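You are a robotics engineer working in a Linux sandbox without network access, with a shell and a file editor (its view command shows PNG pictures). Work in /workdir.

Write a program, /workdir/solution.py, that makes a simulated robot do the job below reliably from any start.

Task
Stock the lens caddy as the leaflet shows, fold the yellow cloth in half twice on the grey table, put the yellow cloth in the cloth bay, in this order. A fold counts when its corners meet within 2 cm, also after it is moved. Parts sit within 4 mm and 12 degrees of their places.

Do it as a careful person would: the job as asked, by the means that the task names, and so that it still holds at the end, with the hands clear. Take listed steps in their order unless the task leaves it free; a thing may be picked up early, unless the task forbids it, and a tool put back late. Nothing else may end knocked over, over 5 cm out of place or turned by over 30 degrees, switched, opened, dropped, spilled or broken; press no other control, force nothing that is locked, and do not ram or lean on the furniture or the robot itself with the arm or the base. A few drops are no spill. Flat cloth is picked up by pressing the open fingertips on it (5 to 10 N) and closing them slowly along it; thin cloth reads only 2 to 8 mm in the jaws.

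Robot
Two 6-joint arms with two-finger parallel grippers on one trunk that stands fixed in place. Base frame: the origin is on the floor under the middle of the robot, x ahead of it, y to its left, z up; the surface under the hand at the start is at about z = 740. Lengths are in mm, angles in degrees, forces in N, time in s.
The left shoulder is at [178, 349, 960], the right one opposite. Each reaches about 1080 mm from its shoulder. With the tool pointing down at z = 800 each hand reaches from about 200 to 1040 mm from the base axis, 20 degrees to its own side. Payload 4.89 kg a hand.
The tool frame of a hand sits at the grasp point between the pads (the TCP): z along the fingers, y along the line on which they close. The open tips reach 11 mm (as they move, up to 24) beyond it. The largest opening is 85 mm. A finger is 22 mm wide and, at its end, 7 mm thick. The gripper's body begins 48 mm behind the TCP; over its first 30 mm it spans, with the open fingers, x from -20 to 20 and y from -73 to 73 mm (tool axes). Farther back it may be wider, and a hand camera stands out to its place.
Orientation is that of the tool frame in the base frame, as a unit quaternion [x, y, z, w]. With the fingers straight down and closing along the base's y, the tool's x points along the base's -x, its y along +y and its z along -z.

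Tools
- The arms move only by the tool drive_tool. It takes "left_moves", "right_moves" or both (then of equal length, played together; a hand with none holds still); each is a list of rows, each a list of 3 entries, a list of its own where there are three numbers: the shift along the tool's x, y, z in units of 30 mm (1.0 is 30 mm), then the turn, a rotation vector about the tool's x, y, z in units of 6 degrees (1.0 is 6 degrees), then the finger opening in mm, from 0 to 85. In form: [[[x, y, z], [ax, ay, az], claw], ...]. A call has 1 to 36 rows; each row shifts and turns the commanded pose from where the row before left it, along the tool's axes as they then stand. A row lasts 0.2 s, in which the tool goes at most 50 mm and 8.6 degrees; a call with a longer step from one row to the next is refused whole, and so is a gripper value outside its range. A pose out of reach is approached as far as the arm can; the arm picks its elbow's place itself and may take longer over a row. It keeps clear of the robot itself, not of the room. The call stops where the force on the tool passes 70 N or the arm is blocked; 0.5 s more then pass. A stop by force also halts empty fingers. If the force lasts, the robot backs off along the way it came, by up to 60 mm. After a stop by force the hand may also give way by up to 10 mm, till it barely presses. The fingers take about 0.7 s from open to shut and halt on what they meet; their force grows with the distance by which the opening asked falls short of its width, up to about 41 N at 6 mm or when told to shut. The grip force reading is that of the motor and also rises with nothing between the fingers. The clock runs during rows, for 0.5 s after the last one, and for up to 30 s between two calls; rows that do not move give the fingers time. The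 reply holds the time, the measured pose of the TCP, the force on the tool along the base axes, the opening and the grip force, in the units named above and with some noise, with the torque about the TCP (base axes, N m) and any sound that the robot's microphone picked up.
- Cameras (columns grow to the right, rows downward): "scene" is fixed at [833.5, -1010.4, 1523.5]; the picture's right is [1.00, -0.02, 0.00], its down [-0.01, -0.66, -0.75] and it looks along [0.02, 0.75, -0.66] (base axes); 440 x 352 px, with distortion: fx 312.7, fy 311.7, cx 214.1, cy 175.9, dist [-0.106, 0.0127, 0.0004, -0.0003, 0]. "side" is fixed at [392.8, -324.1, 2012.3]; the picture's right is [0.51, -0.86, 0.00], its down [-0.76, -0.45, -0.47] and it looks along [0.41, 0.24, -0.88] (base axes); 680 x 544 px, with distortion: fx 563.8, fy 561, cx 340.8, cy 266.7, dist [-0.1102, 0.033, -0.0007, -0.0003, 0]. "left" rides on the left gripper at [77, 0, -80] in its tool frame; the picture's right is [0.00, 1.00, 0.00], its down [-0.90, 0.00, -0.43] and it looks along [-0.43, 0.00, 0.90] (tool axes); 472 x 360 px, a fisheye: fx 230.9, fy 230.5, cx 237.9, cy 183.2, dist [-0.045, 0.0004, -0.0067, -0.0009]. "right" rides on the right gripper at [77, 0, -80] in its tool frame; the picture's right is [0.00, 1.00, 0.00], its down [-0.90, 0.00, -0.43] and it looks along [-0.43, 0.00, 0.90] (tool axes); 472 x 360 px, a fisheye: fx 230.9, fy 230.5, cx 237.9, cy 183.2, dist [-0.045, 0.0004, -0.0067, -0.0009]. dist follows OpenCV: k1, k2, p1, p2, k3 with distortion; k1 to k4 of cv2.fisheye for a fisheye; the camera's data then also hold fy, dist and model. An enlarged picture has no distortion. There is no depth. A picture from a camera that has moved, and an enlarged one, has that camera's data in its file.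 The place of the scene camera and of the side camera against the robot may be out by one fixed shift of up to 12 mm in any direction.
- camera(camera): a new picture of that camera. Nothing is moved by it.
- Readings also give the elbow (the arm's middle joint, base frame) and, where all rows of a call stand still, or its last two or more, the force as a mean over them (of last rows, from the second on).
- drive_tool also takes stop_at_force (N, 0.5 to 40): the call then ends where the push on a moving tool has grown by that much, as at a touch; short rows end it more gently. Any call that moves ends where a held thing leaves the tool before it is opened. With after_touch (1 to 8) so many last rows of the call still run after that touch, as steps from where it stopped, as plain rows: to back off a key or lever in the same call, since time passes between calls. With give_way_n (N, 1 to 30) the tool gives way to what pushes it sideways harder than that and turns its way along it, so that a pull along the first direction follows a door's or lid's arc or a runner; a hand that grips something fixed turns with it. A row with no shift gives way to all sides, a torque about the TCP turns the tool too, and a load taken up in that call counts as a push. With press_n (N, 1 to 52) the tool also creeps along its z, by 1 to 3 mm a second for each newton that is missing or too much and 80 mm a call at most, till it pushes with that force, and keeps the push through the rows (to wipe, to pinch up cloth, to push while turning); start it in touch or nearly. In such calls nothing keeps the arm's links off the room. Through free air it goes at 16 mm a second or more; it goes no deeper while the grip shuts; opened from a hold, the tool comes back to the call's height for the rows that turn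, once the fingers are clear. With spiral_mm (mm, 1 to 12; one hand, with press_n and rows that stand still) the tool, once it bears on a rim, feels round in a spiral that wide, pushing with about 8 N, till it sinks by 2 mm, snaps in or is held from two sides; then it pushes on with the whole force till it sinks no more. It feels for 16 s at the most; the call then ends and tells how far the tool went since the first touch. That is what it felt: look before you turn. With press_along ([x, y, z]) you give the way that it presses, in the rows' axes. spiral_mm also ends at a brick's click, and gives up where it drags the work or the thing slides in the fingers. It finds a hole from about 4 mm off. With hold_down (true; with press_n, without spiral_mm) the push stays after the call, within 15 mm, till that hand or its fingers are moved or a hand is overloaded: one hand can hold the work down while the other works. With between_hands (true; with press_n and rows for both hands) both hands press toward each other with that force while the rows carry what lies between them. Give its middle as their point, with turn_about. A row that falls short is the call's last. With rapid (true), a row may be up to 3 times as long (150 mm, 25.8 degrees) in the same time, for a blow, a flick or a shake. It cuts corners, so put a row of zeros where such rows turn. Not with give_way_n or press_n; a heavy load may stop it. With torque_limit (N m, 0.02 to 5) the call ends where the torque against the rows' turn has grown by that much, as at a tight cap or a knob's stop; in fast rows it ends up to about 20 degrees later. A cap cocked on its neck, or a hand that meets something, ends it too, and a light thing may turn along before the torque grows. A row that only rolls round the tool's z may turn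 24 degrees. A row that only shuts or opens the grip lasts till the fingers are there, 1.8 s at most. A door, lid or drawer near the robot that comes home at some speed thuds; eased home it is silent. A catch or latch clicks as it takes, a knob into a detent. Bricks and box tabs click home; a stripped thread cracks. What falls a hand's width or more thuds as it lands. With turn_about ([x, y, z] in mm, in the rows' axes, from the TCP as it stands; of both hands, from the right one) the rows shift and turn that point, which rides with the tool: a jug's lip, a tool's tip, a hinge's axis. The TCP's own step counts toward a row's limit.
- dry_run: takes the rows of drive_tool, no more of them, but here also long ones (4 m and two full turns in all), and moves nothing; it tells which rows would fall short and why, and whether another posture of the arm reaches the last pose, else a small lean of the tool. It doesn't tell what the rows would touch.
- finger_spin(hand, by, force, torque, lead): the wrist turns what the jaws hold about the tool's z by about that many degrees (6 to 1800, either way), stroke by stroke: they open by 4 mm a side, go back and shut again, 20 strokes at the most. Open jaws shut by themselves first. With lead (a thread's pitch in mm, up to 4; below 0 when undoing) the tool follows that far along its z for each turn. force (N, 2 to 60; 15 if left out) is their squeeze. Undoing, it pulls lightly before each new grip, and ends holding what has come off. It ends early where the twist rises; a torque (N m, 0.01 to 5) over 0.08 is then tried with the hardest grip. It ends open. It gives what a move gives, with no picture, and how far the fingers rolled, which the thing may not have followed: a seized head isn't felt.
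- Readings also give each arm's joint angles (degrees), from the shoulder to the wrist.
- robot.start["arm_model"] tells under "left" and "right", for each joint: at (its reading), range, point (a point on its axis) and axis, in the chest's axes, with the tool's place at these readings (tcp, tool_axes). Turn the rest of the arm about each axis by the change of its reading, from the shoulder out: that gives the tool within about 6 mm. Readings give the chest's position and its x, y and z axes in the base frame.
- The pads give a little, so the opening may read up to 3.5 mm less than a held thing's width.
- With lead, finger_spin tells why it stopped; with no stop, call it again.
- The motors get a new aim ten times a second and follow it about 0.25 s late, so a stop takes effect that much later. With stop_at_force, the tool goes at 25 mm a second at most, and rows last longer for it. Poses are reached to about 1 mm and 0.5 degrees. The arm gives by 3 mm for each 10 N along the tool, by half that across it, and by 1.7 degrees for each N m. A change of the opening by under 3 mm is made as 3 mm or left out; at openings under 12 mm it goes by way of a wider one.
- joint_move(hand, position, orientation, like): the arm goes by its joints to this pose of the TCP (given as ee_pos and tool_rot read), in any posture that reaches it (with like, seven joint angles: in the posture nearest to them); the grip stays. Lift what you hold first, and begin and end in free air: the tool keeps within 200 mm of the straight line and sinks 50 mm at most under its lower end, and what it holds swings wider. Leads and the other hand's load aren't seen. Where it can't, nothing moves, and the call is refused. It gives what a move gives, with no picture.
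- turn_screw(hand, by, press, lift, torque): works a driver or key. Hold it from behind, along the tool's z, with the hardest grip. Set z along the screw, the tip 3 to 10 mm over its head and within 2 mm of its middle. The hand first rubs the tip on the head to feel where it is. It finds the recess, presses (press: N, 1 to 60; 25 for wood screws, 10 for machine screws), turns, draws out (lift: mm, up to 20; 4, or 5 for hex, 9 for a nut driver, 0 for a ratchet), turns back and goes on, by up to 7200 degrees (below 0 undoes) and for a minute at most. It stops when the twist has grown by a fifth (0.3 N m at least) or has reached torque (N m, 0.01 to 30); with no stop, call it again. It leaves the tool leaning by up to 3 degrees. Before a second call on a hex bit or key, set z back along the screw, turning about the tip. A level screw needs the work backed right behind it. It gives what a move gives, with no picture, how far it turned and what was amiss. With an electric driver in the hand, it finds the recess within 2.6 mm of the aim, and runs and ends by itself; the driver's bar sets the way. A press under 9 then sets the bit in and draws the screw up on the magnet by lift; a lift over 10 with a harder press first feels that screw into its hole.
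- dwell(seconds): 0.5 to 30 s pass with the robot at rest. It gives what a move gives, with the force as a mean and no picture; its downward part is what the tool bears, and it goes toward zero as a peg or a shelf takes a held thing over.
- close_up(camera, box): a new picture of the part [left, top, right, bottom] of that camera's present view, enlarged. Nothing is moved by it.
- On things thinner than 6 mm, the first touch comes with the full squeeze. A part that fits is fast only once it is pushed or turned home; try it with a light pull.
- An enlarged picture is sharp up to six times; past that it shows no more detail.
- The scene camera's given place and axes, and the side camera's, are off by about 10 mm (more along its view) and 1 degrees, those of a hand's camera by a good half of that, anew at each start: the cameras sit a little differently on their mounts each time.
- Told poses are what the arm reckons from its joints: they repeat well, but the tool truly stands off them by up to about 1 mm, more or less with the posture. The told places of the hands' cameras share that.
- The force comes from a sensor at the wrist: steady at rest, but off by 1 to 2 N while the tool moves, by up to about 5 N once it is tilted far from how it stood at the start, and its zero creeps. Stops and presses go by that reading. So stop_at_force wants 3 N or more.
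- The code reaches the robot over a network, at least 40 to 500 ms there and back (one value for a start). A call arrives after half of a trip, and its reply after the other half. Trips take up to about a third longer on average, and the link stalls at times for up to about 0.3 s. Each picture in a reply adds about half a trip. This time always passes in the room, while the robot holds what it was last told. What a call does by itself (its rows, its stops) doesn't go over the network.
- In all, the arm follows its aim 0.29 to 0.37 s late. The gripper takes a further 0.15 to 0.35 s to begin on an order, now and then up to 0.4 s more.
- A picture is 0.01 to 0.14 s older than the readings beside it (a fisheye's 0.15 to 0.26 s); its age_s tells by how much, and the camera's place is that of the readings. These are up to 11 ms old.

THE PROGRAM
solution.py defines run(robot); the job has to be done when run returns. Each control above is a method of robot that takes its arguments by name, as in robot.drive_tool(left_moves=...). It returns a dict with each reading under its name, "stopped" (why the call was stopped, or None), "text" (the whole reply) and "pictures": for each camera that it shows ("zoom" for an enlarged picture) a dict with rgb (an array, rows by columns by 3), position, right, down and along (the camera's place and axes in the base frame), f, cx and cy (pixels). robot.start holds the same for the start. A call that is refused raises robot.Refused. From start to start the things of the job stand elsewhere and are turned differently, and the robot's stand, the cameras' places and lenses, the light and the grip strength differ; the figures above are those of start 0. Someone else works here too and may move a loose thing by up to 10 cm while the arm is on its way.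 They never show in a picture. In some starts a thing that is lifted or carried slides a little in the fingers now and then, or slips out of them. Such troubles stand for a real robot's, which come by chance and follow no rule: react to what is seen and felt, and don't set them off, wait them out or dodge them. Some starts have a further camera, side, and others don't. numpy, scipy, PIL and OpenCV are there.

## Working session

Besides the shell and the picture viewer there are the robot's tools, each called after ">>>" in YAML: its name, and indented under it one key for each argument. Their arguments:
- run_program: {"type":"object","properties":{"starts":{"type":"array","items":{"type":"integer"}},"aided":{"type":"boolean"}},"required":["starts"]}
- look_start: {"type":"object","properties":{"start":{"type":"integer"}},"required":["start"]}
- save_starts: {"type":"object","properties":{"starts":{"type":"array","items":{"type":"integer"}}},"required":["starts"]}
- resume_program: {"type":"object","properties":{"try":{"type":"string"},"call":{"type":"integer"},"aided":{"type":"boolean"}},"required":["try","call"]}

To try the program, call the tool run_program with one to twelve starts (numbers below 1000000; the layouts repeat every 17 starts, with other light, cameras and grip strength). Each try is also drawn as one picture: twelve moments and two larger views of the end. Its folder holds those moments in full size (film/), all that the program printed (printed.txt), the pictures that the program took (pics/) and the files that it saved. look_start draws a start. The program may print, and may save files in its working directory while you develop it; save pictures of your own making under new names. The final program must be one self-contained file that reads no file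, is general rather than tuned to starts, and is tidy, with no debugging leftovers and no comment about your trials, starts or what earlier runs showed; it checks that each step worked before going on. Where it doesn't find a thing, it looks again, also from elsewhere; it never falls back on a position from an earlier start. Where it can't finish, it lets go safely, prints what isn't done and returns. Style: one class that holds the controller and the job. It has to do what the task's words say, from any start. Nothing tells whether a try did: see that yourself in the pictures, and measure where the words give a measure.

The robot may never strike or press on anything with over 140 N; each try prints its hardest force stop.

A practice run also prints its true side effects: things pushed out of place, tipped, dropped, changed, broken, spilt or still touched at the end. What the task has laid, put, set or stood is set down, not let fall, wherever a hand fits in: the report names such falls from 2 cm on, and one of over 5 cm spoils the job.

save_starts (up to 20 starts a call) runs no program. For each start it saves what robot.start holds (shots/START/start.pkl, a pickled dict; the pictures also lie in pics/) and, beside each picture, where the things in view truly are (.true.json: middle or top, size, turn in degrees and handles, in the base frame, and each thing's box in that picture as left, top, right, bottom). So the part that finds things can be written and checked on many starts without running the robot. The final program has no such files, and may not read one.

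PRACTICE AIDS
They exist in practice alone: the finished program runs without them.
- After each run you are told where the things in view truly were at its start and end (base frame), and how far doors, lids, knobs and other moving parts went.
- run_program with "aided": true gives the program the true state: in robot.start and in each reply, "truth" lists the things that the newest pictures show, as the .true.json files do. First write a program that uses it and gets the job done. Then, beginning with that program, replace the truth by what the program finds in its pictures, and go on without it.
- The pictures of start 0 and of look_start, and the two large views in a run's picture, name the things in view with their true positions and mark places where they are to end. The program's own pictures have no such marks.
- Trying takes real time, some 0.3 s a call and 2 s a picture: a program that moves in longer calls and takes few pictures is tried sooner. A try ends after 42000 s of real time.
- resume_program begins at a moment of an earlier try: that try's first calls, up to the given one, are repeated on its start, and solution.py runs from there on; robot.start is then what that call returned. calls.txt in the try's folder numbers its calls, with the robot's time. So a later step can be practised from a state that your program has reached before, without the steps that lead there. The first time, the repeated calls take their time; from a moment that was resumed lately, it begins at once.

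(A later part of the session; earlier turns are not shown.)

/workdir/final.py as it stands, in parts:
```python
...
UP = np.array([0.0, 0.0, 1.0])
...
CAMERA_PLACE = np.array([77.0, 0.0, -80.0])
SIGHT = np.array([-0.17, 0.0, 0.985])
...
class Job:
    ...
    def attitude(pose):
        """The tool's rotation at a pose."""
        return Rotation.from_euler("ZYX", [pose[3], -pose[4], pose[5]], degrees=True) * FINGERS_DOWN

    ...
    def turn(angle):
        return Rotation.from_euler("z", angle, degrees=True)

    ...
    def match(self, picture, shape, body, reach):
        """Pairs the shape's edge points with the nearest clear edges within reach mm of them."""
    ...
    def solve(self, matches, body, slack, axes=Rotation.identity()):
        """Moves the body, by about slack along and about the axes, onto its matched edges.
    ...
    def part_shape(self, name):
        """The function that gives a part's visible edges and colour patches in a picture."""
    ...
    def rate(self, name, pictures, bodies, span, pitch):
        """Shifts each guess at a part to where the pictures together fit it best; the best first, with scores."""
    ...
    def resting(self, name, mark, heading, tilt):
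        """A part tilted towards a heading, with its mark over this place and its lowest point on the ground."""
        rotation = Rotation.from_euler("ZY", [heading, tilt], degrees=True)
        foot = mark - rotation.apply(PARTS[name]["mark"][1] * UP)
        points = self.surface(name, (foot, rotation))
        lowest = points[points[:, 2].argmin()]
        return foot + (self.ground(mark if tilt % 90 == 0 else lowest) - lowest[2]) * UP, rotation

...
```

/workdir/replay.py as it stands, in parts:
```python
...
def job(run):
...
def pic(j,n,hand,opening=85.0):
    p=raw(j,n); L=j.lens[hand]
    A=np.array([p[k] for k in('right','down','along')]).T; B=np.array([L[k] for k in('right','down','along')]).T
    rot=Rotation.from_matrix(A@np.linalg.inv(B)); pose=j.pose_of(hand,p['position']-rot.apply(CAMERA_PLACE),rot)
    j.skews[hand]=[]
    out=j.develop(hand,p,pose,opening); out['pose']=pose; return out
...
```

```bash
cd /workdir && grep -l "fallen " runs/*/log.txt | head -40; grep -h " fallen " runs/04*/log.txt | cut -c1-200 | head -60; cat src/40_shapes.py; cat src/dev.py
```

```text
runs/010_start1/log.txt
runs/010_start2/log.txt
runs/010_start4/log.txt
runs/010_start6/log.txt
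runs/010_start7/log.txt
runs/010_start8/log.txt
runs/042_start34/log.txt
runs/042_start37/log.txt
runs/042_start47/log.txt
runs/043_start38/log.txt
runs/043_start46/log.txt
runs/043_start47/log.txt
runs/046_start62/log.txt
runs/046_start65/log.txt
runs/047_start73/log.txt
runs/047_start75/log.txt
runs/047_start80/log.txt
runs/048_start84/log.txt
runs/048_start87/log.txt
runs/048_start90/log.txt
runs/048_start93/log.txt
 1095  496.3 c228 n053 fallen wipes tin 0.39 [935.1,463.9,794.7] [-0.0,-0.0,-1.0]
 1095  496.3 c228 n054 fallen wipes tin 0.39 [935.1,463.9,794.7] [-0.0,-0.0,-1.0]
 1095  496.3 c228 n055 fallen wipes tin 0.39 [935.1,463.9,794.7] [-0.0,-0.0,-1.0]
 1095  496.3 c228  fallen plan wipes tin 6.04 [927.0,460.9,765.7,20.3,40.0,0.0] 53.00
 1467  656.1 c288 n073 fallen wipes tin 0.00 [959.4,284.0,775.5] [0.9,0.5,0.0]
 1467  656.1 c288 n074 fallen wipes tin 0.00 [959.4,284.0,775.5] [0.9,0.5,0.0]
 1467  656.1 c288 n075 fallen wipes tin 0.00 [959.4,284.0,775.5] [0.9,0.5,0.0]
 1507  673.6 c294 n076 fallen wipes tin 0.26 [868.1,489.2,757.0] [0.4,-0.9,-0.1]
 1507  673.6 c294 n077 fallen wipes tin 0.26 [868.1,489.2,757.0] [0.4,-0.9,-0.1]
 1507  673.6 c294 n078 fallen wipes tin 0.26 [868.1,489.2,757.0] [0.4,-0.9,-0.1]
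 1507  673.6 c294  fallen plan wipes tin 5.65 [886.2,442.3,765.6,111.1,40.0,0.0] 53.00
  295  140.6 c71 n013 fallen wipes tin 0.05 [585.3,212.7,772.5] [-1.0,0.0,-0.2]
  295  140.6 c71 n014 fallen wipes tin 0.05 [585.3,212.7,772.5] [-1.0,0.0,-0.2]
  295  140.6 c71 n015 fallen wipes tin 0.05 [585.3,212.7,772.5] [-1.0,0.0,-0.2]
  333  158.2 c77 n016 fallen wipes tin 0.04 [537.2,-12.7,735.9] [0.0,-1.0,-0.0]
  333  158.2 c77 n017 fallen wipes tin 0.04 [537.2,-12.7,735.9] [0.0,-1.0,-0.0]
  333  158.2 c77 n018 fallen wipes tin 0.04 [537.2,-12.7,735.9] [0.0,-1.0,-0.0]
  369  176.5 c83 n019 fallen wipes tin 0.04 [537.4,-83.4,735.2] [-0.0,-1.0,0.0]
  369  176.5 c83 n020 fallen wipes tin 0.04 [537.4,-83.4,735.2] [-0.0,-1.0,0.0]
  369  176.5 c83 n021 fallen wipes tin 0.04 [537.4,-83.4,735.2] [-0.0,-1.0,0.0]
  952  425.3 c201 n059 fallen wipes tin 0.04 [537.4,-8.3,734.3] [0.0,-1.0,0.0]
  952  425.3 c201 n060 fallen wipes tin 0.04 [537.4,-8.3,734.3] [0.0,-1.0,0.0]
  952  425.3 c201 n061 fallen wipes tin 0.04 [537.4,-8.3,734.3] [0.0,-1.0,0.0]
  997  443.6 c207 n062 fallen wipes tin 0.05 [537.4,70.5,735.1] [0.0,-1.0,0.0]
  997  443.6 c207 n063 fallen wipes tin 0.05 [537.4,70.5,735.1] [0.0,-1.0,0.0]
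  997  443.6 c207 n064 fallen wipes tin 0.05 [537.4,70.5,735.1] [0.0,-1.0,0.0]
 1038  462.0 c213 n065 fallen wipes tin 0.06 [515.5,87.2,787.5] [0.4,0.6,-0.7]
 1038  462.0 c213 n066 fallen wipes tin 0.06 [515.5,87.2,787.5] [0.4,0.6,-0.7]
 1038  462.0 c213 n067 fallen wipes tin 0.06 [515.5,87.2,787.5] [0.4,0.6,-0.7]
 1304  576.1 c270 n088 fallen air blower 0.55 [824.6,263.7,751.2] [0.4,-0.0,0.9]
 1304  576.1 c270 n089 fallen air blower 0.55 [824.6,263.7,751.2] [0.4,-0.0,0.9]
 1304  576.1 c270 n090 fallen air blower 0.55 [824.6,263.7,751.2] [0.4,-0.0,0.9]
 1355  599.6 c276 n091 fallen wipes tin 0.06 [584.0,223.4,781.4] [-1.0,-0.0,-0.2]
 1355  599.6 c276 n092 fallen wipes tin 0.06 [584.0,223.4,781.4] [-1.0,-0.0,-0.2]
 1355  599.6 c276 n093 fallen wipes tin 0.06 [584.0,223.4,781.4] [-1.0,-0.0,-0.2]
 1399  617.3 c282 n094 fallen wipes tin 0.05 [518.4,104.8,785.2] [0.4,0.6,-0.7]
 1399  617.3 c282 n095 fallen wipes tin 0.05 [518.4,104.8,785.2] [0.4,0.6,-0.7]
 1399  617.3 c282 n096 fallen wipes tin 0.05 [518.4,104.8,785.2] [0.4,0.6,-0.7]
 1443  635.0 c288 n097 fallen wipes tin 0.05 [536.9,96.1,736.7] [0.0,-1.0,-0.0]
 1443  635.0 c288 n098 fallen wipes tin 0.05 [536.9,96.1,736.7] [0.0,-1.0,-0.0]
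 1443  635.0 c288 n099 fallen wipes tin 0.05 [536.9,96.1,736.7] [0.0,-1.0,-0.0]
 1443  635.0 c288  fallen plan air blower 9.90 [840.1,262.5,798.2,-4.4,-10.0,0.0] 61.00
 1723  762.6 c346 n116 fallen wipes tin 0.06 [521.8,291.6,791.3] [0.1,-0.8,-0.6]
 1723  762.6 c346 n117 fallen wipes tin 0.06 [521.8,291.6,791.3] [0.1,-0.8,-0.6]
 1723  762.6 c346 n118 fallen wipes tin 0.06 [521.8,291.6,791.3] [0.1,-0.8,-0.6]
 1768  780.5 c352 n119 fallen wipes tin 0.05 [537.7,-26.1,734.5] [-0.0,1.0,0.1]
 1768  780.5 c352 n120 fallen wipes tin 0.05 [537.7,-26.1,734.5] [-0.0,1.0,0.1]
 1768  780.5 c352 n121 fallen wipes tin 0.05 [537.7,-26.1,734.5] [-0.0,1.0,0.1]
 1814  799.0 c358 n122 fallen wipes tin 0.06 [514.6,81.6,789.6] [0.3,0.6,-0.7]
 1814  799.0 c358 n123 fallen wipes tin 0.06 [514.6,81.6,789.6] [0.3,0.6,-0.7]
 1814  799.0 c358 n124 fallen wipes tin 0.06 [514.6,81.6,789.6] [0.3,0.6,-0.7]
 2135  932.7 c428 n149 fallen wipes tin 0.06 [598.2,227.5,737.0] [-1.0,-0.0,-0.2]
 2135  932.7 c428 n150 fallen wipes tin 0.06 [598.2,227.5,737.0] [-1.0,-0.0,-0.2]
 2135  932.7 c428 n151 fallen wipes tin 0.06 [598.2,227.5,737.0] [-1.0,-0.0,-0.2]
 2165  949.4 c434 n152 fallen wipes tin 0.06 [518.5,103.3,788.1] [0.3,0.6,-0.8]
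 2165  949.4 c434 n153 fallen wipes tin 0.06 [518.5,103.3,788.1] [0.3,0.6,-0.8]
 2165  949.4 c434 n154 fallen wipes tin 0.06 [518.5,103.3,788.1] [0.3,0.6,-0.8]
 2194  965.9 c440 n155 fallen wipes tin 0.05 [537.6,16.7,734.1] [-0.0,-1.0,0.0]
 2194  965.9 c440 n156 fallen wipes tin 0.05 [537.6,16.7,734.1] [-0.0,-1.0,0.0]
 2194  965.9 c440 n157 fallen wipes tin 0.05 [537.6,16.7,734.1] [-0.0,-1.0,0.0]
    # ---------------------------------------------------------- seeing the parts

    @staticmethod
    def height(name):
        return max(point[0] for point in PARTS[name]["profile"])

    @staticmethod
    def tilt(body):
        return np.degrees(np.arccos(np.clip(body[1].apply(UP)[2], -1, 1)))

    def part_shape(self, name):
        """The function that gives a part's visible edges and colour patches in a picture."""
        profile = PARTS[name]["profile"]
        heights = np.array([0.0] + [point[0] for point in profile] + [profile[-1][0]])
        radii = np.array([0.0] + [point[1] for point in profile] + [0.0])
        colours = [profile[0][2]] + [point[2] for point in profile]
        slopes = self.unit(np.stack([np.diff(radii), np.diff(heights)], -1))
        angle = np.linspace(0, 2 * np.pi, 36, endpoint=False)
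        ring = np.stack([np.cos(angle), np.sin(angle), 0 * angle], -1)
        section = np.stack([np.where(radii > 0, radii, -2), heights + 1], -1)
        solid = cv2.fillPoly(np.zeros((1000, 300), np.uint8), [(10 * section).astype(np.int32)], 1)
        solid = cv2.erode(solid, np.ones((7, 7), np.uint8))

        def shape(picture, body):
            eye = body[1].inv().apply(picture["eye"] - body[0])

            def visible(points):
                rays = points[:, None] + np.arange(2, 80, 2.0)[:, None] * self.unit(eye - points)[:, None]
                cuts = np.stack([np.hypot(rays[..., 0], rays[..., 1]), rays[..., 2] + 1], -1)
                columns, rows = np.moveaxis(np.clip(10 * cuts, 0, [299, 999]).astype(int), -1, 0)
                return ~solid[rows, columns].any(1) & (points[:, 2] > foam)

            square = np.array([np.sum((dz * ring - dr * UP) * self.unit(eye - radii[k] * ring - heights[k] * UP), -1)
                               for k, (dr, dz) in enumerate(slopes)])
            facing = square > 0
            sunk = self.caddy is not None and max(self.ground(body[0]), body[0][2]) < TABLE_Z + 2 * CADDY_FLOOR
            in_foam = sunk and self.ground(body[0]) > TABLE_Z and self.tilt(body) < 15
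            foam = FOAM_TOP - CADDY_FLOOR + 1 if in_foam else -1
            points, tangents, patches = [], [], {}
            for k, (dr, dz) in enumerate(slopes):
                if k:
                    marked = colours[k] != colours[k - 1]
                    rim = (facing[k] != facing[k - 1]) | (facing[k] & marked)
                    rim &= np.arange(len(ring)) % (1 if radii[k] > 10 else 2) == 0
                    points.append(radii[k] * ring[rim] + heights[k] * UP)
                    tangents.append(np.cross(UP, ring[rim]))
                length = np.hypot(radii[k + 1] - radii[k], heights[k + 1] - heights[k])
                steps = (np.arange(int(length / 3)) + 0.5)[:, None] * length / max(int(length / 3), 1)
                graze = (radii[k] + dr / max(dz, 1e-6) * (eye[2] - heights[k])) / np.hypot(*eye[:2])
                for sign in (-1, 1) if abs(graze) < 1 else ():
                    out = self.turn(sign * np.degrees(np.arccos(graze))).apply(self.unit(eye * [1, 1, 0]))
                    points.append((radii[k] + steps * dr) * out + (heights[k] + steps * dz) * UP)
                    tangents.append(np.tile(dr * out + dz * UP, (len(steps), 1)))
                front = ring[square[k] > max(0.25, 0.7 * square[k].max())][1::3]
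                for step in steps[1:-1:2, 0] if radii[k] > 7 else ():
                    patch = (radii[k] + step * dr) * front + (heights[k] + step * dz) * UP
                    patches.setdefault(colours[k], []).extend(patch[visible(patch)])
            points, tangents = np.concatenate(points), np.concatenate(tangents)
            shown = visible(points)
            patches = {colour: np.array(patch) for colour, patch in patches.items() if len(patch) > 3}
            return points[shown], tangents[shown], patches

        return shape

    # DEV ONLY
    logf = None
    count = 0
    def note(self, *a, picture=None, shape=None, body=None, image=None, marks=None):
        import time
        if Job.logf is None:
            Job.logf = open("log.txt", "w"); Job.t0 = time.time()
        def f(x):
            if isinstance(x, (float, np.floating)): return "%.2f" % x
            if isinstance(x, np.ndarray): return str(np.round(x.astype(float), 1).tolist()).replace(" ", "")
            return str(x)
        tag = ""
        if picture is not None or image is not None:
            Job.count += 1; tag = "n%03d" % Job.count
            im = image if image is not None else picture["rgb"].copy()
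            im = np.ascontiguousarray(im)
            if shape is not None and body is not None:
                pts, _, _ = shape(picture, body)
                for u in self.project(picture, body[0] + body[1].apply(pts)):
                    if np.abs(u).max() < 5000: cv2.circle(im, (int(u[0] * 16), int(u[1] * 16)), 10, (255, 0, 255), -1, cv2.LINE_AA, 4)
            if marks is not None:
                for u in self.project(picture, np.asarray(marks, float).reshape(-1, 3)):
                    if np.abs(u).max() < 5000: cv2.circle(im, (int(u[0]), int(u[1])), 3, (255, 0, 0), 1)
            cv2.imwrite(tag + "_" + str(a[0]).replace(" ", "_")[:20] + ".jpg", im[..., ::-1], [1, 92])
        print("%5.0f %6.1f c%d" % (time.time() - Job.t0, self.now["time_s"], getattr(self.robot, "calls", 0)), tag, *map(f, a), file=Job.logf, flush=True)
    def keep(self, name, data):
        import pickle
        def slim(x):
            if isinstance(x, dict): return {k: slim(v) for k, v in x.items() if k not in ("tone", "hsv", "open") and not isinstance(k, tuple)}
            if isinstance(x, (list, tuple)): return [slim(v) for v in x]
            return x
        Job.count += 1
        pickle.dump(slim(data), open("k%03d_%s.pkl" % (Job.count, name), "wb"))
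    def truth(self, name):
        return getattr(self.robot, "seen", {}).get(name)


class Counted:
    def __init__(s, r):
        s.r, s.calls, s.start, s.Refused, s.seen = r, 0, r.start, r.Refused, {}
        s.take(r.start)
    def take(s, out):
        for t in out.get("truth") or []:
            old = s.seen.get(t["name"])
            if old and t["name"] == "lens caddy" and getattr(s, "job", None) and (np.abs(np.subtract(t["centre"], old["centre"])).max() > 0.9 or abs(t["yaw"] - old["yaw"]) > 0.9):
                s.job.note("CADDY MOVED", np.subtract(t["centre"], old["centre"]), t["yaw"] - old["yaw"], *[np.array(out.get(h + k, [0])) for h in HANDS for k in ("_ee_pos", "_gripper_width", "_force")])
            s.seen[t["name"]] = t
    def __getattr__(s, k):
        def call(**kw):
            s.calls += 1; out = getattr(s.r, k)(**kw); s.take(out); return out
        return call



def _cl(s, tag=''):
    c = s.truth('yellow cloth')
    if not c: return None
    q = np.array(c['own_corners'])
    s.note('CL', tag, q.astype(int).tolist(), c['top_z'], c['lies_open'], 'sides', np.linalg.norm(q - np.roll(q, 1, 0), axis=1).round(), 'diag', np.linalg.norm(q[:2] - q[2:], axis=1).round())
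    return q
def _shot(s, tag, centre, size=420, cams=('scene', 'side')):
    for cam in cams:
        c = s.robot.start['pictures'].get(cam)
        if c is None: continue
        c = s.mounted(c, np.zeros(6)); u = s.project(c, np.array(centre, float)); k = size / 2 * c['f'] / np.linalg.norm(centre - c['eye'])
        H, W = c['rgb'].shape[:2]
        try: r = s.robot.close_up(camera=cam, box=[int(max(0, u[0] - k)), int(max(0, u[1] - k)), int(min(W, u[0] + k)), int(min(H, u[1] + k))])
        except s.robot.Refused: continue
        s.note(tag + '_' + cam, image=r['pictures']['zoom']['rgb'])
def _hang(s): s.cl('hang'); s.note('widths', s.width('left'), s.width('right')); return True
Job.cl, Job.shot, Job.dev_hang, Job.dev_laid = _cl, _shot, _hang, lambda s: s.cl('laid')
def _setup(s):
    tb = s.truth('grey table'); tc = np.array(tb.get('top', tb.get('centre')))[:2]
    s.table = np.array([tc - [242, 585], tc + [242, 585]]); cd = s.truth('lens caddy')
    s.caddy = np.r_[cd['centre'][:2], TABLE_Z], s.turn(cd['yaw'])
    s.parts = {n: (np.r_[s.truth(n)['centre'][:2], TABLE_Z], Rotation.identity()) for n in PARTS if s.truth(n)}
    s.leaflet = np.r_[tc + [47, -370], TABLE_Z]; s.map_room()
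Job.dev_setup = _setup
def _tq(s): return np.array(s.truth('yellow cloth')['own_corners'], float)
def _shake(s, way, amp, n, rows=1):
    out = {}
    for h in s.pinched:
        d = s.attitude(s.pose(h)).inv().apply(np.array(way, float) * amp) / 30
        row = lambda k: [(k * d / rows).tolist(), [0, 0, 0], 0.0]
        out[h] = [row(.5)] * rows + ([row(-1)] * rows + [row(1)] * rows) * n + [row(-.5)] * rows + [row(0)] * 6
    s.drive(out, rapid=True)
def _flip(s):
    s.facing += 180; s.pinched = {h: (-side, tw - 180, p) for h, (side, tw, p) in s.pinched.items()}
def _view(s, tag):
    c = s.see_cloth(np.array(s.truth('yellow cloth')['centre'])); return c, s.cl('STATE ' + tag)
Job.tq, Job.dev_shake, Job.dev_flip, Job.view = _tq, _shake, _flip, _view
KEEP = 'pinched facing opening mount skews grey table caddy parts stocked free clutter heap'.split()
def _save(s, **more):
    s.now = s.robot.dwell(seconds=0.5)
    import pickle
    pickle.dump({**{k: getattr(s, k) for k in KEEP}, **more}, open('state_%.1f.pkl' % s.now['time_s'], 'wb')); s.note('SAVED')
def _load(s):
    import pickle, glob
    fs = sorted(f for dt in (0, -.1, -.2, -.3, -.4, -.5, -.6, -.7, -.8, -.9, -1.0) for f in glob.glob('/workdir/runs/*_start%d/state_%.1f.pkl' % (s.S, s.robot.t0 + dt)))
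    if not fs: return False
    for k, v in pickle.load(open(fs[-1], 'rb')).items(): setattr(s, k, v)
    s.note('LOADED', fs[-1]); return True
Job.save, Job.load = _save, _load
def _free(s, corners):
    q = s.cl('look'); s.note('free corners', *corners, 'err', *[(q[np.linalg.norm(q[:, :2] - c, axis=1).argmin()] - np.r_[c, 740]) for c in corners])
Job.dev_free = _free
Job.dev_tag = ''
def _trust(s, corner):
    return int(np.linalg.norm(s.tq()[:, :2] - corner['place'], axis=1).min()) if s.truth('yellow cloth') else -1
Job.dev_trust = _trust
def _pairs(s, tag):
    if not s.truth('yellow cloth'): return
    q = s.tq(); d = np.linalg.norm(q[:, None] - q, axis=-1)
    s.note('PAIRS', tag, 'ab %d cd %d | ad %d bc %d | ac %d bd %d' % (d[0, 1], d[2, 3], d[0, 3], d[1, 2], d[0, 2], d[1, 3]))
Job.pairs = _pairs
Job.dev_scoop, Job.dev_lever, Job.dev_limit = 55.0, 50.0, 1e9
Job.dev_late = lambda s: s.now['time_s'] > s.dev_limit
Job.dev_splay, Job.dev_iron, Job.dev_grip, Job.dev_step = 0.25, 3.0, (32.0, 10, 1), lambda s, step: step
def _held(s, name, picture, body, foot, upright):
    t = s.truth(name)
    if not t: return
    mid = s.height(name) / 2 * UP
    s.note('HELD', name, 'true-prior', np.array(t['centre']) - foot - upright.apply(mid), 'true-fit', np.array(t['centre']) - body[0] - body[1].apply(mid), 'tilt true', t.get('tilt'), 'prior', s.tilt((foot, upright)), 'fit', s.tilt(body))
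Job.dev_held = _held
Job.dev_press, Job.dev_speed, Job.dev_leans, Job.dev_aside, Job.dev_shots = 4, 8.0, (40, 35, 30), 15.0, ()
def _peek(s, tag):
    if tag in s.dev_shots or 'all' in s.dev_shots:
        for h in HANDS:
            if np.abs(s.pose(h) - HOME[h]).max() > 50:
                p = s.look(h); s.note(tag + '_' + h, image=p['rgb']); mid = s.tips(h)
        s.shot(tag, mid + [40, 0, 0], 380, ('scene',))
    s.cl(tag); s.pairs(tag)
Job.dev_peek = _peek
def _side(s, side, flaws):
    if s.truth('yellow cloth'): s.note('SIDE', side, np.array(flaws), 'true', np.linalg.norm(s.tq()[None, :, :2] - side[:, None], axis=-1).min(1))
def _free(s, corners, misses, shifts):
    if not s.truth('yellow cloth'): return s.note('free corners', s.folds, 'blunt', np.array(misses), 'shifts', shifts)
    q = s.tq(); s.note('free corners', s.folds, 'blunt', np.array(misses), 'shifts', shifts, 'err', *[(q[np.argsort(np.linalg.norm(q[:, :2] - c, axis=1))[:1 + s.folds]] - np.r_[c, 740]) for c in corners])
Job.dev_side, Job.dev_free = _side, _free
```

```bash
cd /workdir && for f in runs/04[678]*/log.txt; do grep -E " fallen |LOST|again" $f | awk -v f=$f '{k=$0; sub(/^.*(fallen|LOST|again)/,"",k); if (k!=p) print f, $0; p=k}' | cut -c6-170; done | head -90
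```

```text
046_start62/log.txt   354  157.7 c83  stop stopped in row 4 (left hand): it sank and bears again, or is held from two sides; the commanded pose is now th
046_start62/log.txt   390  174.3 c92 n014 again spare lens
046_start62/log.txt   594  264.9 c138 n041 fallen spare lens 0.36 [874.2,112.3,752.2] [0.3,-0.1,1.0]
046_start62/log.txt   594  264.9 c138  fallen plan spare lens 9.33 [883.5,109.2,795.0,-18.9,0.0,0.0] 74.00
046_start62/log.txt   688  304.6 c152 n046 again spare lens
046_start63/log.txt  1121  454.2 c247 n087 again spare lens
046_start64/log.txt   814  334.2 c184  stop stopped in row 4 (left hand): it sank and bears again, or is held from two sides; the commanded pose is now th
046_start64/log.txt   969  391.2 c215 n066 again lens brush
046_start65/log.txt   928  373.9 c199  LOST lens brush 12.30 [852.4,264.8,970.1,29.0,10.2,0.4]
046_start65/log.txt   936  377.3 c202 n056 again lens brush
046_start65/log.txt  1125  456.4 c240 n076 fallen lens brush 0.47 [832.0,309.1,749.3] [-1.0,0.3,0.0]
046_start65/log.txt  1125  456.4 c240  fallen plan lens brush 6.02 [788.7,321.2,768.2,-15.7,40.0,0.0] 40.00
046_start65/log.txt  1238  501.8 c254 n081 again lens brush
046_start65/log.txt  1458  573.4 c291  stop stopped in row 4 (left hand): it sank and bears again, or is held from two sides; the commanded pose is now th
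046_start65/log.txt  1510  592.9 c300 n096 again lens brush
046_start66/log.txt  1174  481.6 c253 n087 again spare lens
046_start67/log.txt   590  258.9 c120 n026 again wipes tin
046_start67/log.txt  1185  496.5 c233  stop stopped in row 4 (left hand): it sank and bears again, or is held from two sides; the commanded pose is now th
046_start68/log.txt   660  273.9 c151  LOST lens fluid bottle 26.40 [951.2,481.7,907.6,12.7,9.7,0.3]
046_start68/log.txt   668  277.1 c154 n036 again lens fluid bottle
046_start68/log.txt  1093  436.2 c245 n069 again lens brush
046_start68/log.txt  1461  571.9 c324 n105 again spare lens
046_start69/log.txt   312  139.8 c72 n007 again spare lens
046_start70/log.txt   964  378.2 c211  stop stopped in row 4 (left hand): it sank and bears again, or is held from two sides; the commanded pose is now th
046_start70/log.txt  1153  454.1 c253 n089 again spare lens
046_start71/log.txt   549  229.9 c120 n026 again wipes tin
047_start72/log.txt  1057  417.8 c212 n063 again lens brush
047_start72/log.txt  1237  482.9 c249  stop stopped in row 4 (left hand): it sank and bears again, or is held from two sides; the commanded pose is now th
047_start73/log.txt   714  307.2 c148  LOST lens fluid bottle 26.30 [603.3,287.2,906.7,0.1,0.2,0.2]
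047_start73/log.txt   723  310.9 c151 n035 again lens fluid bottle
047_start73/log.txt   816  350.0 c171 n037 fallen lens fluid bottle 0.57 [605.7,308.4,756.9] [0.2,1.0,-0.0]
047_start73/log.txt   817  350.0 c171  fallen plan lens fluid bottle 6.00 [613.8,355.6,765.6,80.3,-50.0,0.0] 54.00
047_start73/log.txt   937  401.1 c185 n042 again lens fluid bottle
047_start73/log.txt  1301  548.2 c260  LOST lens brush 11.50 [676.2,92.2,970.0,-64.2,0.1,-0.2]
047_start73/log.txt  1310  552.1 c263 n067 again lens brush
047_start73/log.txt  1518  651.4 c307 n093 fallen lens brush 0.42 [542.8,262.3,750.7] [0.7,0.7,-0.0]
047_start73/log.txt  1518  651.4 c307  fallen plan lens brush 6.00 [575.8,295.2,765.8,45.0,-50.0,0.0] 40.00
047_start73/log.txt  1625  700.4 c321 n098 again lens brush
047_start73/log.txt  1888  801.7 c373  LOST inspection torch 11.20 [720.9,43.3,987.3,-48.8,0.2,0.1]
047_start73/log.txt  1898  805.4 c376 n113 again inspection torch
047_start73/log.txt  2004  845.2 c396 n115 fallen inspection torch 0.59 [767.2,19.5,751.6] [1.0,0.3,-0.1]
047_start73/log.txt  2004  845.2 c396  fallen plan inspection torch None
047_start73/log.txt  2020  845.2 c397 n118 again inspection torch
047_start73/log.txt  2156  906.7 c423 n126 fallen inspection torch 0.64 [767.1,19.2,751.2] [1.0,0.3,-0.1]
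047_start73/log.txt  2156  906.7 c423  fallen plan inspection torch None
047_start73/log.txt  2170  906.7 c424 n129 again inspection torch
047_start73/log.txt  2270  953.6 c444 n131 fallen inspection torch 0.65 [767.0,19.2,751.4] [1.0,0.3,-0.1]
047_start73/log.txt  2270  953.6 c444  fallen plan inspection torch None
047_start73/log.txt  2283  953.6 c445 n134 again inspection torch
047_start73/log.txt  2406 1014.7 c471 n142 fallen inspection torch 0.65 [767.2,19.3,751.4] [1.0,0.3,-0.1]
047_start73/log.txt  2406 1014.7 c471  fallen plan inspection torch None
047_start73/log.txt  2418 1014.7 c472 n145 again inspection torch
047_start73/log.txt  2541 1076.4 c498 n153 fallen inspection torch 0.63 [767.2,19.5,751.4] [1.0,0.3,-0.1]
047_start73/log.txt  2541 1076.4 c498  fallen plan inspection torch None
047_start73/log.txt  2553 1076.4 c499 n156 again inspection torch
047_start73/log.txt  2640 1122.8 c519 n158 fallen inspection torch 0.61 [767.1,19.4,751.3] [1.0,0.3,-0.1]
047_start73/log.txt  2640 1122.8 c519  fallen plan inspection torch None
047_start73/log.txt  2653 1122.8 c520 n161 again inspection torch
047_start73/log.txt  2777 1184.9 c546 n169 fallen inspection torch 0.63 [767.2,19.4,751.1] [1.0,0.3,-0.1]
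047_start73/log.txt  2777 1184.9 c546  fallen plan inspection torch None
047_start73/log.txt  2791 1184.9 c547 n172 again inspection torch
047_start73/log.txt  2872 1232.0 c567 n174 fallen inspection torch 0.63 [767.0,19.4,751.5] [1.0,0.3,-0.1]
047_start73/log.txt  2872 1232.0 c567  fallen plan inspection torch None
047_start73/log.txt  2882 1232.0 c568 n177 again inspection torch
047_start73/log.txt  2946 1279.5 c588 n179 fallen inspection torch 0.62 [767.1,19.4,751.6] [1.0,0.3,-0.1]
047_start73/log.txt  2946 1279.5 c588  fallen plan inspection torch None
047_start73/log.txt  2966 1293.3 c593 n183 again inspection torch
047_start73/log.txt  3040 1332.3 c613 n185 fallen inspection torch 0.62 [766.9,19.4,751.8] [1.0,0.3,-0.1]
047_start73/log.txt  3040 1332.3 c613  fallen plan inspection torch None
047_start73/log.txt  3056 1332.3 c614 n188 again inspection torch
047_start73/log.txt  3195 1393.2 c640 n196 fallen inspection torch 0.63 [767.3,19.4,751.8] [1.0,0.3,-0.1]
047_start73/log.txt  3195 1393.2 c640  fallen plan inspection torch None
047_start73/log.txt  3212 1393.2 c641 n199 again inspection torch
047_start73/log.txt  3357 1454.2 c667 n207 fallen inspection torch 0.64 [767.1,19.4,751.5] [1.0,0.3,-0.1]
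047_start73/log.txt  3357 1454.2 c667  fallen plan inspection torch None
047_start73/log.txt  3369 1454.2 c668 n210 again inspection torch
047_start73/log.txt  3458 1500.3 c688 n212 fallen inspection torch 0.59 [767.2,19.4,751.5] [1.0,0.3,-0.1]
047_start73/log.txt  3458 1500.3 c688  fallen plan inspection torch None
047_start73/log.txt  3472 1500.3 c689 n215 again inspection torch
047_start73/log.txt  3574 1546.6 c709 n217 fallen inspection torch 0.64 [767.0,19.4,751.6] [1.0,0.3,-0.1]
047_start73/log.txt  3574 1546.6 c709  fallen plan inspection torch None
047_start73/log.txt  3590 1546.6 c710 n220 again inspection torch
047_start73/log.txt  3700 1593.1 c730 n222 fallen inspection torch 0.63 [766.9,19.5,751.6] [1.0,0.3,-0.1]
047_start73/log.txt  3700 1593.1 c730  fallen plan inspection torch None
047_start73/log.txt  3714 1593.1 c731 n225 again inspection torch
047_start73/log.txt  3853 1653.6 c757 n233 fallen inspection torch 0.58 [767.0,19.5,751.6] [1.0,0.3,-0.1]
047_start73/log.txt  3853 1653.6 c757  fallen plan inspection torch None
047_start73/log.txt  3868 1653.6 c758 n236 again inspection torch
047_start73/log.txt  3975 1700.6 c778 n238 fallen inspection torch 0.61 [767.2,19.5,751.8] [1.0,0.3,-0.1]
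047_start73/log.txt  3975 1700.6 c778  fallen plan inspection torch None
```

```bash
cd /workdir && ls shots | sort -n | tr '\n' ' '; ls runs/047_start73/pics | sed -n '150,175p' | tr '\n' ' '; for f in runs/04[2-8]*/log.txt; do grep -E " fallen [a-z]" $f | grep -v "fallen plan" | awk -v f=$f '{k=$0; sub(/^.*(fallen)/,"",k); if (k!=p) print f, $0; p=k}' | cut -c6-170; done | awk '{k=$1 $7 $8; c[k]++; if (c[k]<=3) print}'
```

```text
0 1 2 3 4 5 6 7 8 9 10 11 12 13 14 15 16 96 97 98 99 100 101 102 103 104 105 106 107 042_start34/log.txt  1095  496.3 c228 n053 fallen wipes tin 0.39 [935.1,463.9,794.7] [-0.0,-0.0,-1.0]
042_start34/log.txt  1467  656.1 c288 n073 fallen wipes tin 0.00 [959.4,284.0,775.5] [0.9,0.5,0.0]
042_start34/log.txt  1507  673.6 c294 n076 fallen wipes tin 0.26 [868.1,489.2,757.0] [0.4,-0.9,-0.1]
042_start37/log.txt   295  140.6 c71 n013 fallen wipes tin 0.05 [585.3,212.7,772.5] [-1.0,0.0,-0.2]
042_start37/log.txt   333  158.2 c77 n016 fallen wipes tin 0.04 [537.2,-12.7,735.9] [0.0,-1.0,-0.0]
042_start37/log.txt   369  176.5 c83 n019 fallen wipes tin 0.04 [537.4,-83.4,735.2] [-0.0,-1.0,0.0]
042_start37/log.txt  1304  576.1 c270 n088 fallen air blower 0.55 [824.6,263.7,751.2] [0.4,-0.0,0.9]
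042_start47/log.txt   682  311.6 c176 n039 fallen air blower 0.53 [792.1,203.8,751.6] [0.2,-0.3,0.9]
042_start47/log.txt   920  404.0 c220 n051 fallen air blower 0.60 [843.9,9.9,760.0] [1.0,-0.3,-0.0]
042_start47/log.txt  1066  464.3 c251 n061 fallen air blower 0.59 [844.1,9.7,759.5] [1.0,-0.3,-0.0]
043_start38/log.txt  1040  336.1 c162 n035 fallen spare lens 0.32 [648.2,268.2,754.2] [0.1,-0.5,0.9]
043_start38/log.txt  1369  455.2 c211 n049 fallen lens brush 0.48 [445.7,171.9,740.9] [0.0,-0.0,1.0]
043_start38/log.txt  1556  545.2 c252 n063 fallen lens brush 0.50 [445.8,171.9,741.0] [0.0,-0.0,1.0]
043_start38/log.txt  1739  633.6 c291 n076 fallen lens brush 0.50 [445.8,172.1,741.0] [0.0,-0.0,1.0]
043_start46/log.txt  1336  405.5 c228 n063 fallen lens brush 0.11 [756.6,-350.6,745.9] [-0.1,0.7,0.7]
043_start46/log.txt  1380  426.5 c234 n066 fallen lens brush 0.07 [831.0,-374.3,735.3] [-0.4,0.6,0.7]
043_start46/log.txt  1422  446.2 c240 n069 fallen lens brush 0.08 [716.8,-296.3,744.0] [0.8,0.3,0.5]
043_start47/log.txt  1578  487.8 c288 n079 fallen inspection torch 0.58 [573.7,260.8,751.9] [0.2,-1.0,-0.1]
046_start62/log.txt   594  264.9 c138 n041 fallen spare lens 0.36 [874.2,112.3,752.2] [0.3,-0.1,1.0]
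046_start65/log.txt  1125  456.4 c240 n076 fallen lens brush 0.47 [832.0,309.1,749.3] [-1.0,0.3,0.0]
047_start73/log.txt   816  350.0 c171 n037 fallen lens fluid bottle 0.57 [605.7,308.4,756.9] [0.2,1.0,-0.0]
047_start73/log.txt  1518  651.4 c307 n093 fallen lens brush 0.42 [542.8,262.3,750.7] [0.7,0.7,-0.0]
047_start73/log.txt  2004  845.2 c396 n115 fallen inspection torch 0.59 [767.2,19.5,751.6] [1.0,0.3,-0.1]
047_start73/log.txt  2156  906.7 c423 n126 fallen inspection torch 0.64 [767.1,19.2,751.2] [1.0,0.3,-0.1]
047_start73/log.txt  2270  953.6 c444 n131 fallen inspection torch 0.65 [767.0,19.2,751.4] [1.0,0.3,-0.1]
047_start75/log.txt   857  356.2 c175 n053 fallen wipes tin 0.37 [636.2,239.4,755.2] [-0.4,0.9,0.0]
047_start80/log.txt  1320  535.9 c285 n083 fallen inspection torch 0.19 [699.6,95.2,764.1] [-0.6,-0.1,0.8]
047_start80/log.txt  1413  579.2 c306 n088 fallen inspection torch 0.50 [706.7,99.7,759.7] [-0.6,-0.1,0.8]
047_start80/log.txt  1601  665.2 c344 n100 fallen inspection torch 0.65 [613.5,36.1,751.9] [-0.4,0.9,-0.0]
048_start84/log.txt  1430  473.6 c265 n073 fallen inspection torch 0.58 [656.5,323.7,752.1] [1.0,0.2,-0.1]
048_start84/log.txt  1604  537.8 c290 n078 fallen inspection torch 0.55 [706.8,337.0,751.7] [1.0,0.2,-0.1]
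048_start84/log.txt  1789  603.6 c315 n083 fallen inspection torch 0.63 [758.4,348.4,751.8] [1.0,0.2,-0.1]
048_start87/log.txt  1329  413.7 c177 n055 fallen wipes tin 0.44 [666.3,398.0,755.4] [0.9,0.4,0.0]
048_start87/log.txt  2527  749.0 c325 n105 fallen lens brush 0.48 [806.3,268.5,749.1] [-1.0,0.0,0.0]
048_start87/log.txt  2865  847.0 c356 n116 fallen lens brush 0.46 [753.1,271.9,749.1] [-1.0,0.1,0.0]
048_start87/log.txt  3122  929.3 c381 n121 fallen lens brush 0.44 [700.2,275.9,749.2] [-1.0,0.1,-0.0]
048_start90/log.txt  1143  365.4 c196 n047 fallen swab tube 0.66 [674.6,99.8,752.8] [-0.1,1.0,0.0]
048_start90/log.txt  1311  424.3 c221 n052 fallen swab tube 0.63 [674.5,46.6,752.9] [-0.0,1.0,0.0]
048_start90/log.txt  1485  484.4 c246 n057 fallen swab tube 0.63 [674.0,-6.8,752.7] [-0.0,1.0,0.0]
048_start93/log.txt  1001  335.3 c176 n039 fallen lens fluid bottle 0.51 [764.7,329.8,755.6] [-0.9,0.4,0.0]
048_start93/log.txt  1186  403.4 c203 n045 fallen lens fluid bottle 0.48 [715.3,352.4,755.9] [-0.9,0.4,0.0]
048_start93/log.txt  1392  474.6 c230 n051 fallen lens fluid bottle 0.53 [735.3,337.9,755.8] [-0.5,0.9,-0.0]ls: cannot access 'runs/047_start73/pics': No such file or directory
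```

```bash
cd /workdir && df -h /workdir | tail -1; cat > t95.py <<'E'
from replay import *
import time
j=job('049_start98'); j.loud=0
name='spare lens'
shape=j.part_shape(name)
def trial(nums,dm=(0,0,0)):
    ps=[pic(j,n,'left') for n in nums]
    mark=ps[0]['pose'][:3]+j.attitude(ps[0]['pose']).apply(280*SIGHT+CAMERA_PLACE)+dm
    ways=[(heading,90) for heading in range(0,360,10)]+[(0,0),(0,180)]
    ways+=[(heading,tilt) for tilt in (15,32,50,65,78,102,115,130) for heading in range(0,360,20)]
    guesses=[j.resting(name,mark,*w) for w in ways]
    guesses+=[(f+l*UP,r) for f,r in guesses[:36] for l in (-18,10,20)]
    t=time.time(); found=j.rate(name,ps,guesses,16,4.0); print('coarse',round(time.time()-t,1),mark.round())
    t=time.time(); fine=[]
    for s0,b in found[:16]:
        g=[(b[0]+l*UP,j.turn(by)*b[1]) for l in (-3,0,3) for by in (-5,0,5)]
        fine.append(j.rate(name,ps,g,6,1.5)[0]+(s0,))
    fine.sort(key=lambda e:-e[0]); print('fine',round(time.time()-t,1))
    for s1,b,s0 in fine[:6]:
        b0=b
        for reach in (2.5,1.5,1.):
            m=[j.match(p,shape,b,reach) for p in ps]; b,q=j.solve(m,b,[5,5,5,8,8,0],b[1])
        s=j.rate(name,ps,[b],0,1.5)[0][0]
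        print(round(s0,2),round(s1,2),b0[0].round(),b0[1].apply(UP).round(2),'->',b[0].round(),b[1].apply(UP).round(2),round(q,2),round(s,2),round(s*q,3))
trial((174,176,178)); trial((174,176,178),(6,-7,0)); trial((174,176,178),(-9,3,0))
E
python3 t95.py; grep -n "close_up\|camera" runs/049_start98/calls.txt | sed -n 1,10p; ls runs/049_start98/pics/*.png | sed 's/.*\///' | tr '\n' ' '
```

```text
/dev/vda        252G  7.3G   74G   9% /
coarse 4.8 [761. 261. 785.]
fine 3.2
0.35 0.33 [781. 264. 788.] [-1.  0.  0.] -> [780. 267. 787.] [-1.   -0.04 -0.  ] 0.8 0.33 0.269
0.33 0.33 [763. 265. 801.] [ 0.  0. -1.] -> [762. 265. 800.] [ 0.05 -0.01 -1.  ] 0.52 0.33 0.171
0.35 0.33 [782. 274. 773.] [-1.   -0.09  0.  ] -> [782. 274. 778.] [-1.   -0.07 -0.01] 0.62 0.33 0.205
0.33 0.32 [742. 265. 792.] [ 0.97  0.09 -0.21] -> [740. 266. 789.] [ 0.99  0.02 -0.1 ] 0.61 0.27 0.165
0.34 0.32 [782. 267. 772.] [-0.97 -0.09  0.21] -> [782. 267. 774.] [-0.98 -0.1   0.19] 0.48 0.32 0.154
0.34 0.31 [780. 277. 785.] [-1.   -0.09  0.  ] -> [781. 277. 785.] [-1.   -0.08 -0.05] 0.58 0.35 0.205
coarse 4.8 [767. 254. 785.]
fine 2.2
0.34 0.33 [780. 270. 788.] [-1.   -0.09  0.  ] -> [780. 267. 787.] [-1.   -0.04 -0.  ] 0.79 0.33 0.263
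0.35 0.32 [782. 266. 773.] [-1.   -0.09  0.  ] -> [781. 267. 776.] [-1.   -0.04  0.  ] 0.59 0.34 0.203
0.35 0.32 [783. 268. 769.] [-0.97 -0.09  0.21] -> [783. 268. 771.] [-0.98 -0.08  0.2 ] 0.5 0.32 0.162
0.34 0.32 [742. 265. 792.] [ 0.97  0.09 -0.21] -> [740. 266. 789.] [ 0.99  0.02 -0.1 ] 0.63 0.27 0.173
0.35 0.31 [783. 270. 770.] [-1.   -0.09  0.  ] -> [782. 270. 770.] [-1.   -0.07 -0.01] 0.54 0.29 0.155
0.35 0.31 [766. 275. 765.] [-0.15 -0.21  0.97] -> [767. 274. 766.] [-0.17 -0.21  0.96] 0.48 0.31 0.15
coarse 4.8 [752. 264. 785.]
fine 2.4
0.36 0.4 [780. 270. 788.] [-1.   -0.09  0.  ] -> [780. 267. 787.] [-1.   -0.04 -0.  ] 0.8 0.33 0.268
0.38 0.35 [781. 268. 784.] [-0.97 -0.09  0.21] -> [782. 268. 783.] [-0.98 -0.05  0.17] 0.55 0.35 0.194
0.34 0.34 [782. 275. 773.] [-1.   -0.09  0.  ] -> [782. 274. 778.] [-1.   -0.07 -0.02] 0.61 0.33 0.205
0.34 0.34 [763. 265. 801.] [ 0. -0. -1.] -> [762. 267. 799.] [ 0.05 -0.06 -1.  ] 0.58 0.36 0.211
0.36 0.32 [782. 270. 773.] [-1.   -0.09  0.  ] -> [782. 271. 773.] [-1.   -0.07 -0.02] 0.56 0.3 0.166
0.34 0.31 [762. 272. 765.] [-0.02 -0.26  0.97] -> [762. 272. 765.] [-0.04 -0.25  0.97] 0.46 0.3 0.137
2:2 2.6 s camera
4:4 5.2 s camera
7:7 11.4 s camera
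9:9 14.6 s camera
11:11 17.3 s camera
13:13 20.6 s camera
15:15 24.2 s camera
17:17 27.3 s camera
19:19 30.4 s camera
21:21 33.2 s camera
000_left.png 000_right.png 000_scene.png 000_side.png 002_right.png 005_right.png 009_left.png 011_left.png 014_left.png 016_left.png 019_left.png 021_left.png 024_left.png 026_left.png 029_left.png 031_left.png 034_zoom.png 036_zoom.png 039_zoom.png 041_zoom.png 044_zoom.png 046_zoom.png 049_zoom.png 051_zoom.png 054_zoom.png 057_zoom.png 061_zoom.png 063_zoom.png 066_zoom.png 068_zoom.png 071_zoom.png 073_zoom.png 076_zoom.png 078_zoom.png 082_zoom.png 083_left.png 086_zoom.png 088_zoom.png 092_left.png 094_left.png 096_left.png 099_left.png 101_left.png 103_left.png 106_left.png 108_zoom.png 111_zoom.png 112_left.png 114_zoom.png 116_zoom.png 128_left.png 130_left.png 133_left.png 135_left.png 137_left.png 139_left.png 142_left.png 144_zoom.png 146_zoom.png 148_zoom.png 151_zoom.png 153_zoom.png 155_zoom.png 158_zoom.png 160_zoom.png 162_zoom.png 164_zoom.png 167_zoom.png 169_zoom.png 171_zoom.png 174_zoom.png 176_zoom.png 178_zoom.png 181_zoom.png 183_zoom.png 185_zoom.png 188_zoom.png 190_zoom.png 192_zoom.png 195_zoom.png 196_left.png 198_zoom.png 200_zoom.png 207_left.png 209_zoom.png 211_zoom.png 220_zoom.png 222_zoom.png 223_left.png 225_zoom.png 227_zoom.png 234_left.png 236_zoom.png 238_zoom.png 248_zoom.png 250_zoom.png 251_left.png 253_zoom.png 255_zoom.png 261_left.png 265_zoom.png 268_zoom.png 276_left.png 278_left.png 284_left.png 286_left.png 289_left.png 291_left.png 293_left.png 295_left.png 297_left.png 299_zoom.png 301_zoom.png 303_zoom.png 305_zoom.png 308_zoom.png 310_zoom.png 312_zoom.png 314_zoom.png 316_zoom.png 318_zoom.png 321_zoom.png 323_zoom.png 325_zoom.png 326_left.png 328_zoom.png 330_zoom.png 337_left.png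 339_zoom.png 341_zoom.png 349_zoom.png 351_zoom.png 352_left.png 354_zoom.png 357_zoom.png 363_left.png 365_zoom.png 367_zoom.png 376_zoom.png 378_zoom.png 379_left.png 381_zoom.png 383_zoom.png 389_left.png 391_zoom.png 393_zoom.png 394_left.png 402_zoom.png 404_zoom.png 405_left.png 407_zoom.png 409_zoom.png 415_left.png 417_zoom.png 419_zoom.png 429_zoom.png 431_left.png 433_zoom.png 440_left.png 443_left.png 449_left.png 451_left.png 453_left.png 455_left.png 457_left.png 459_left.png 461_left.png 463_zoom.png 464_left.png 466_zoom.png 469_zoom.png 478_left.png 480_left.png 482_left.png 484_left.png 486_left.png 488_left.png 490_left.png 492_zoom.png 493_left.png 495_zoom.png 498_zoom.png 507_left.png 509_left.png 511_left.png 513_left.png 515_left.png 517_left.png 519_left.png 521_zoom.png 522_left.png 524_zoom.png 526_zoom.png 533_left.png 535_zoom.png 537_zoom.png 546_zoom.png 548_zoom.png 550_zoom.png 553_left.png 555_left.png 557_left.png 559_left.png 561_left.png 563_left.png 565_left.png 567_zoom.png 569_zoom.png 571_zoom.png 573_zoom.png 575_zoom.png 577_zoom.png 579_zoom.png 581_zoom.png 584_zoom.png 586_zoom.png 588_zoom.png 590_zoom.png 597_left.png 599_left.png 606_left.png 608_left.png 610_left.png 612_left.png 614_left.png 616_left.png 618_left.png 620_zoom.png 621_left.png 623_zoom.png 626_left.png 628_left.png 630_left.png 632_left.png 634_left.png 636_left.png 638_left.png 641_zoom.png 642_left.png 644_zoom.png 646_zoom.png 652_left.png 654_zoom.png 656_zoom.png 662_zoom.png 665_right.png 667_right.png 669_right.png 671_right.png 673_right.png 676_right.png 677_zoom.png 679_zoom.png 681_zoom.png 685_left.png 686_right.png 704_right.png 705_zoom.png 707_zoom.png 709_zoom.png 713_left.png 714_right.png 731_right.png 732_zoom.png 734_zoom.png 736_zoom.png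 739_right.png 748_right.png 749_zoom.png 751_zoom.png 753_zoom.png 757_zoom.png 758_zoom.png 765_zoom.png 766_zoom.png 768_zoom.png 769_zoom.png 771_zoom.png 772_zoom.png 780_right.png 781_zoom.png 783_zoom.png 785_zoom.png 788_right.png 796_right.png 797_zoom.png 799_zoom.png 801_zoom.png 805_zoom.png 806_zoom.png 813_zoom.png 814_zoom.png 816_zoom.png 817_zoom.png 820_zoom.png 821_zoom.png 828_right.png 829_zoom.png 831_zoom.png 833_zoom.png 836_right.png 844_right.png 845_zoom.png 847_zoom.png 849_zoom.png 852_left.png 855_left.png 868_left.png 869_zoom.png 871_zoom.png 873_zoom.png 875_left.png 877_zoom.png 
```

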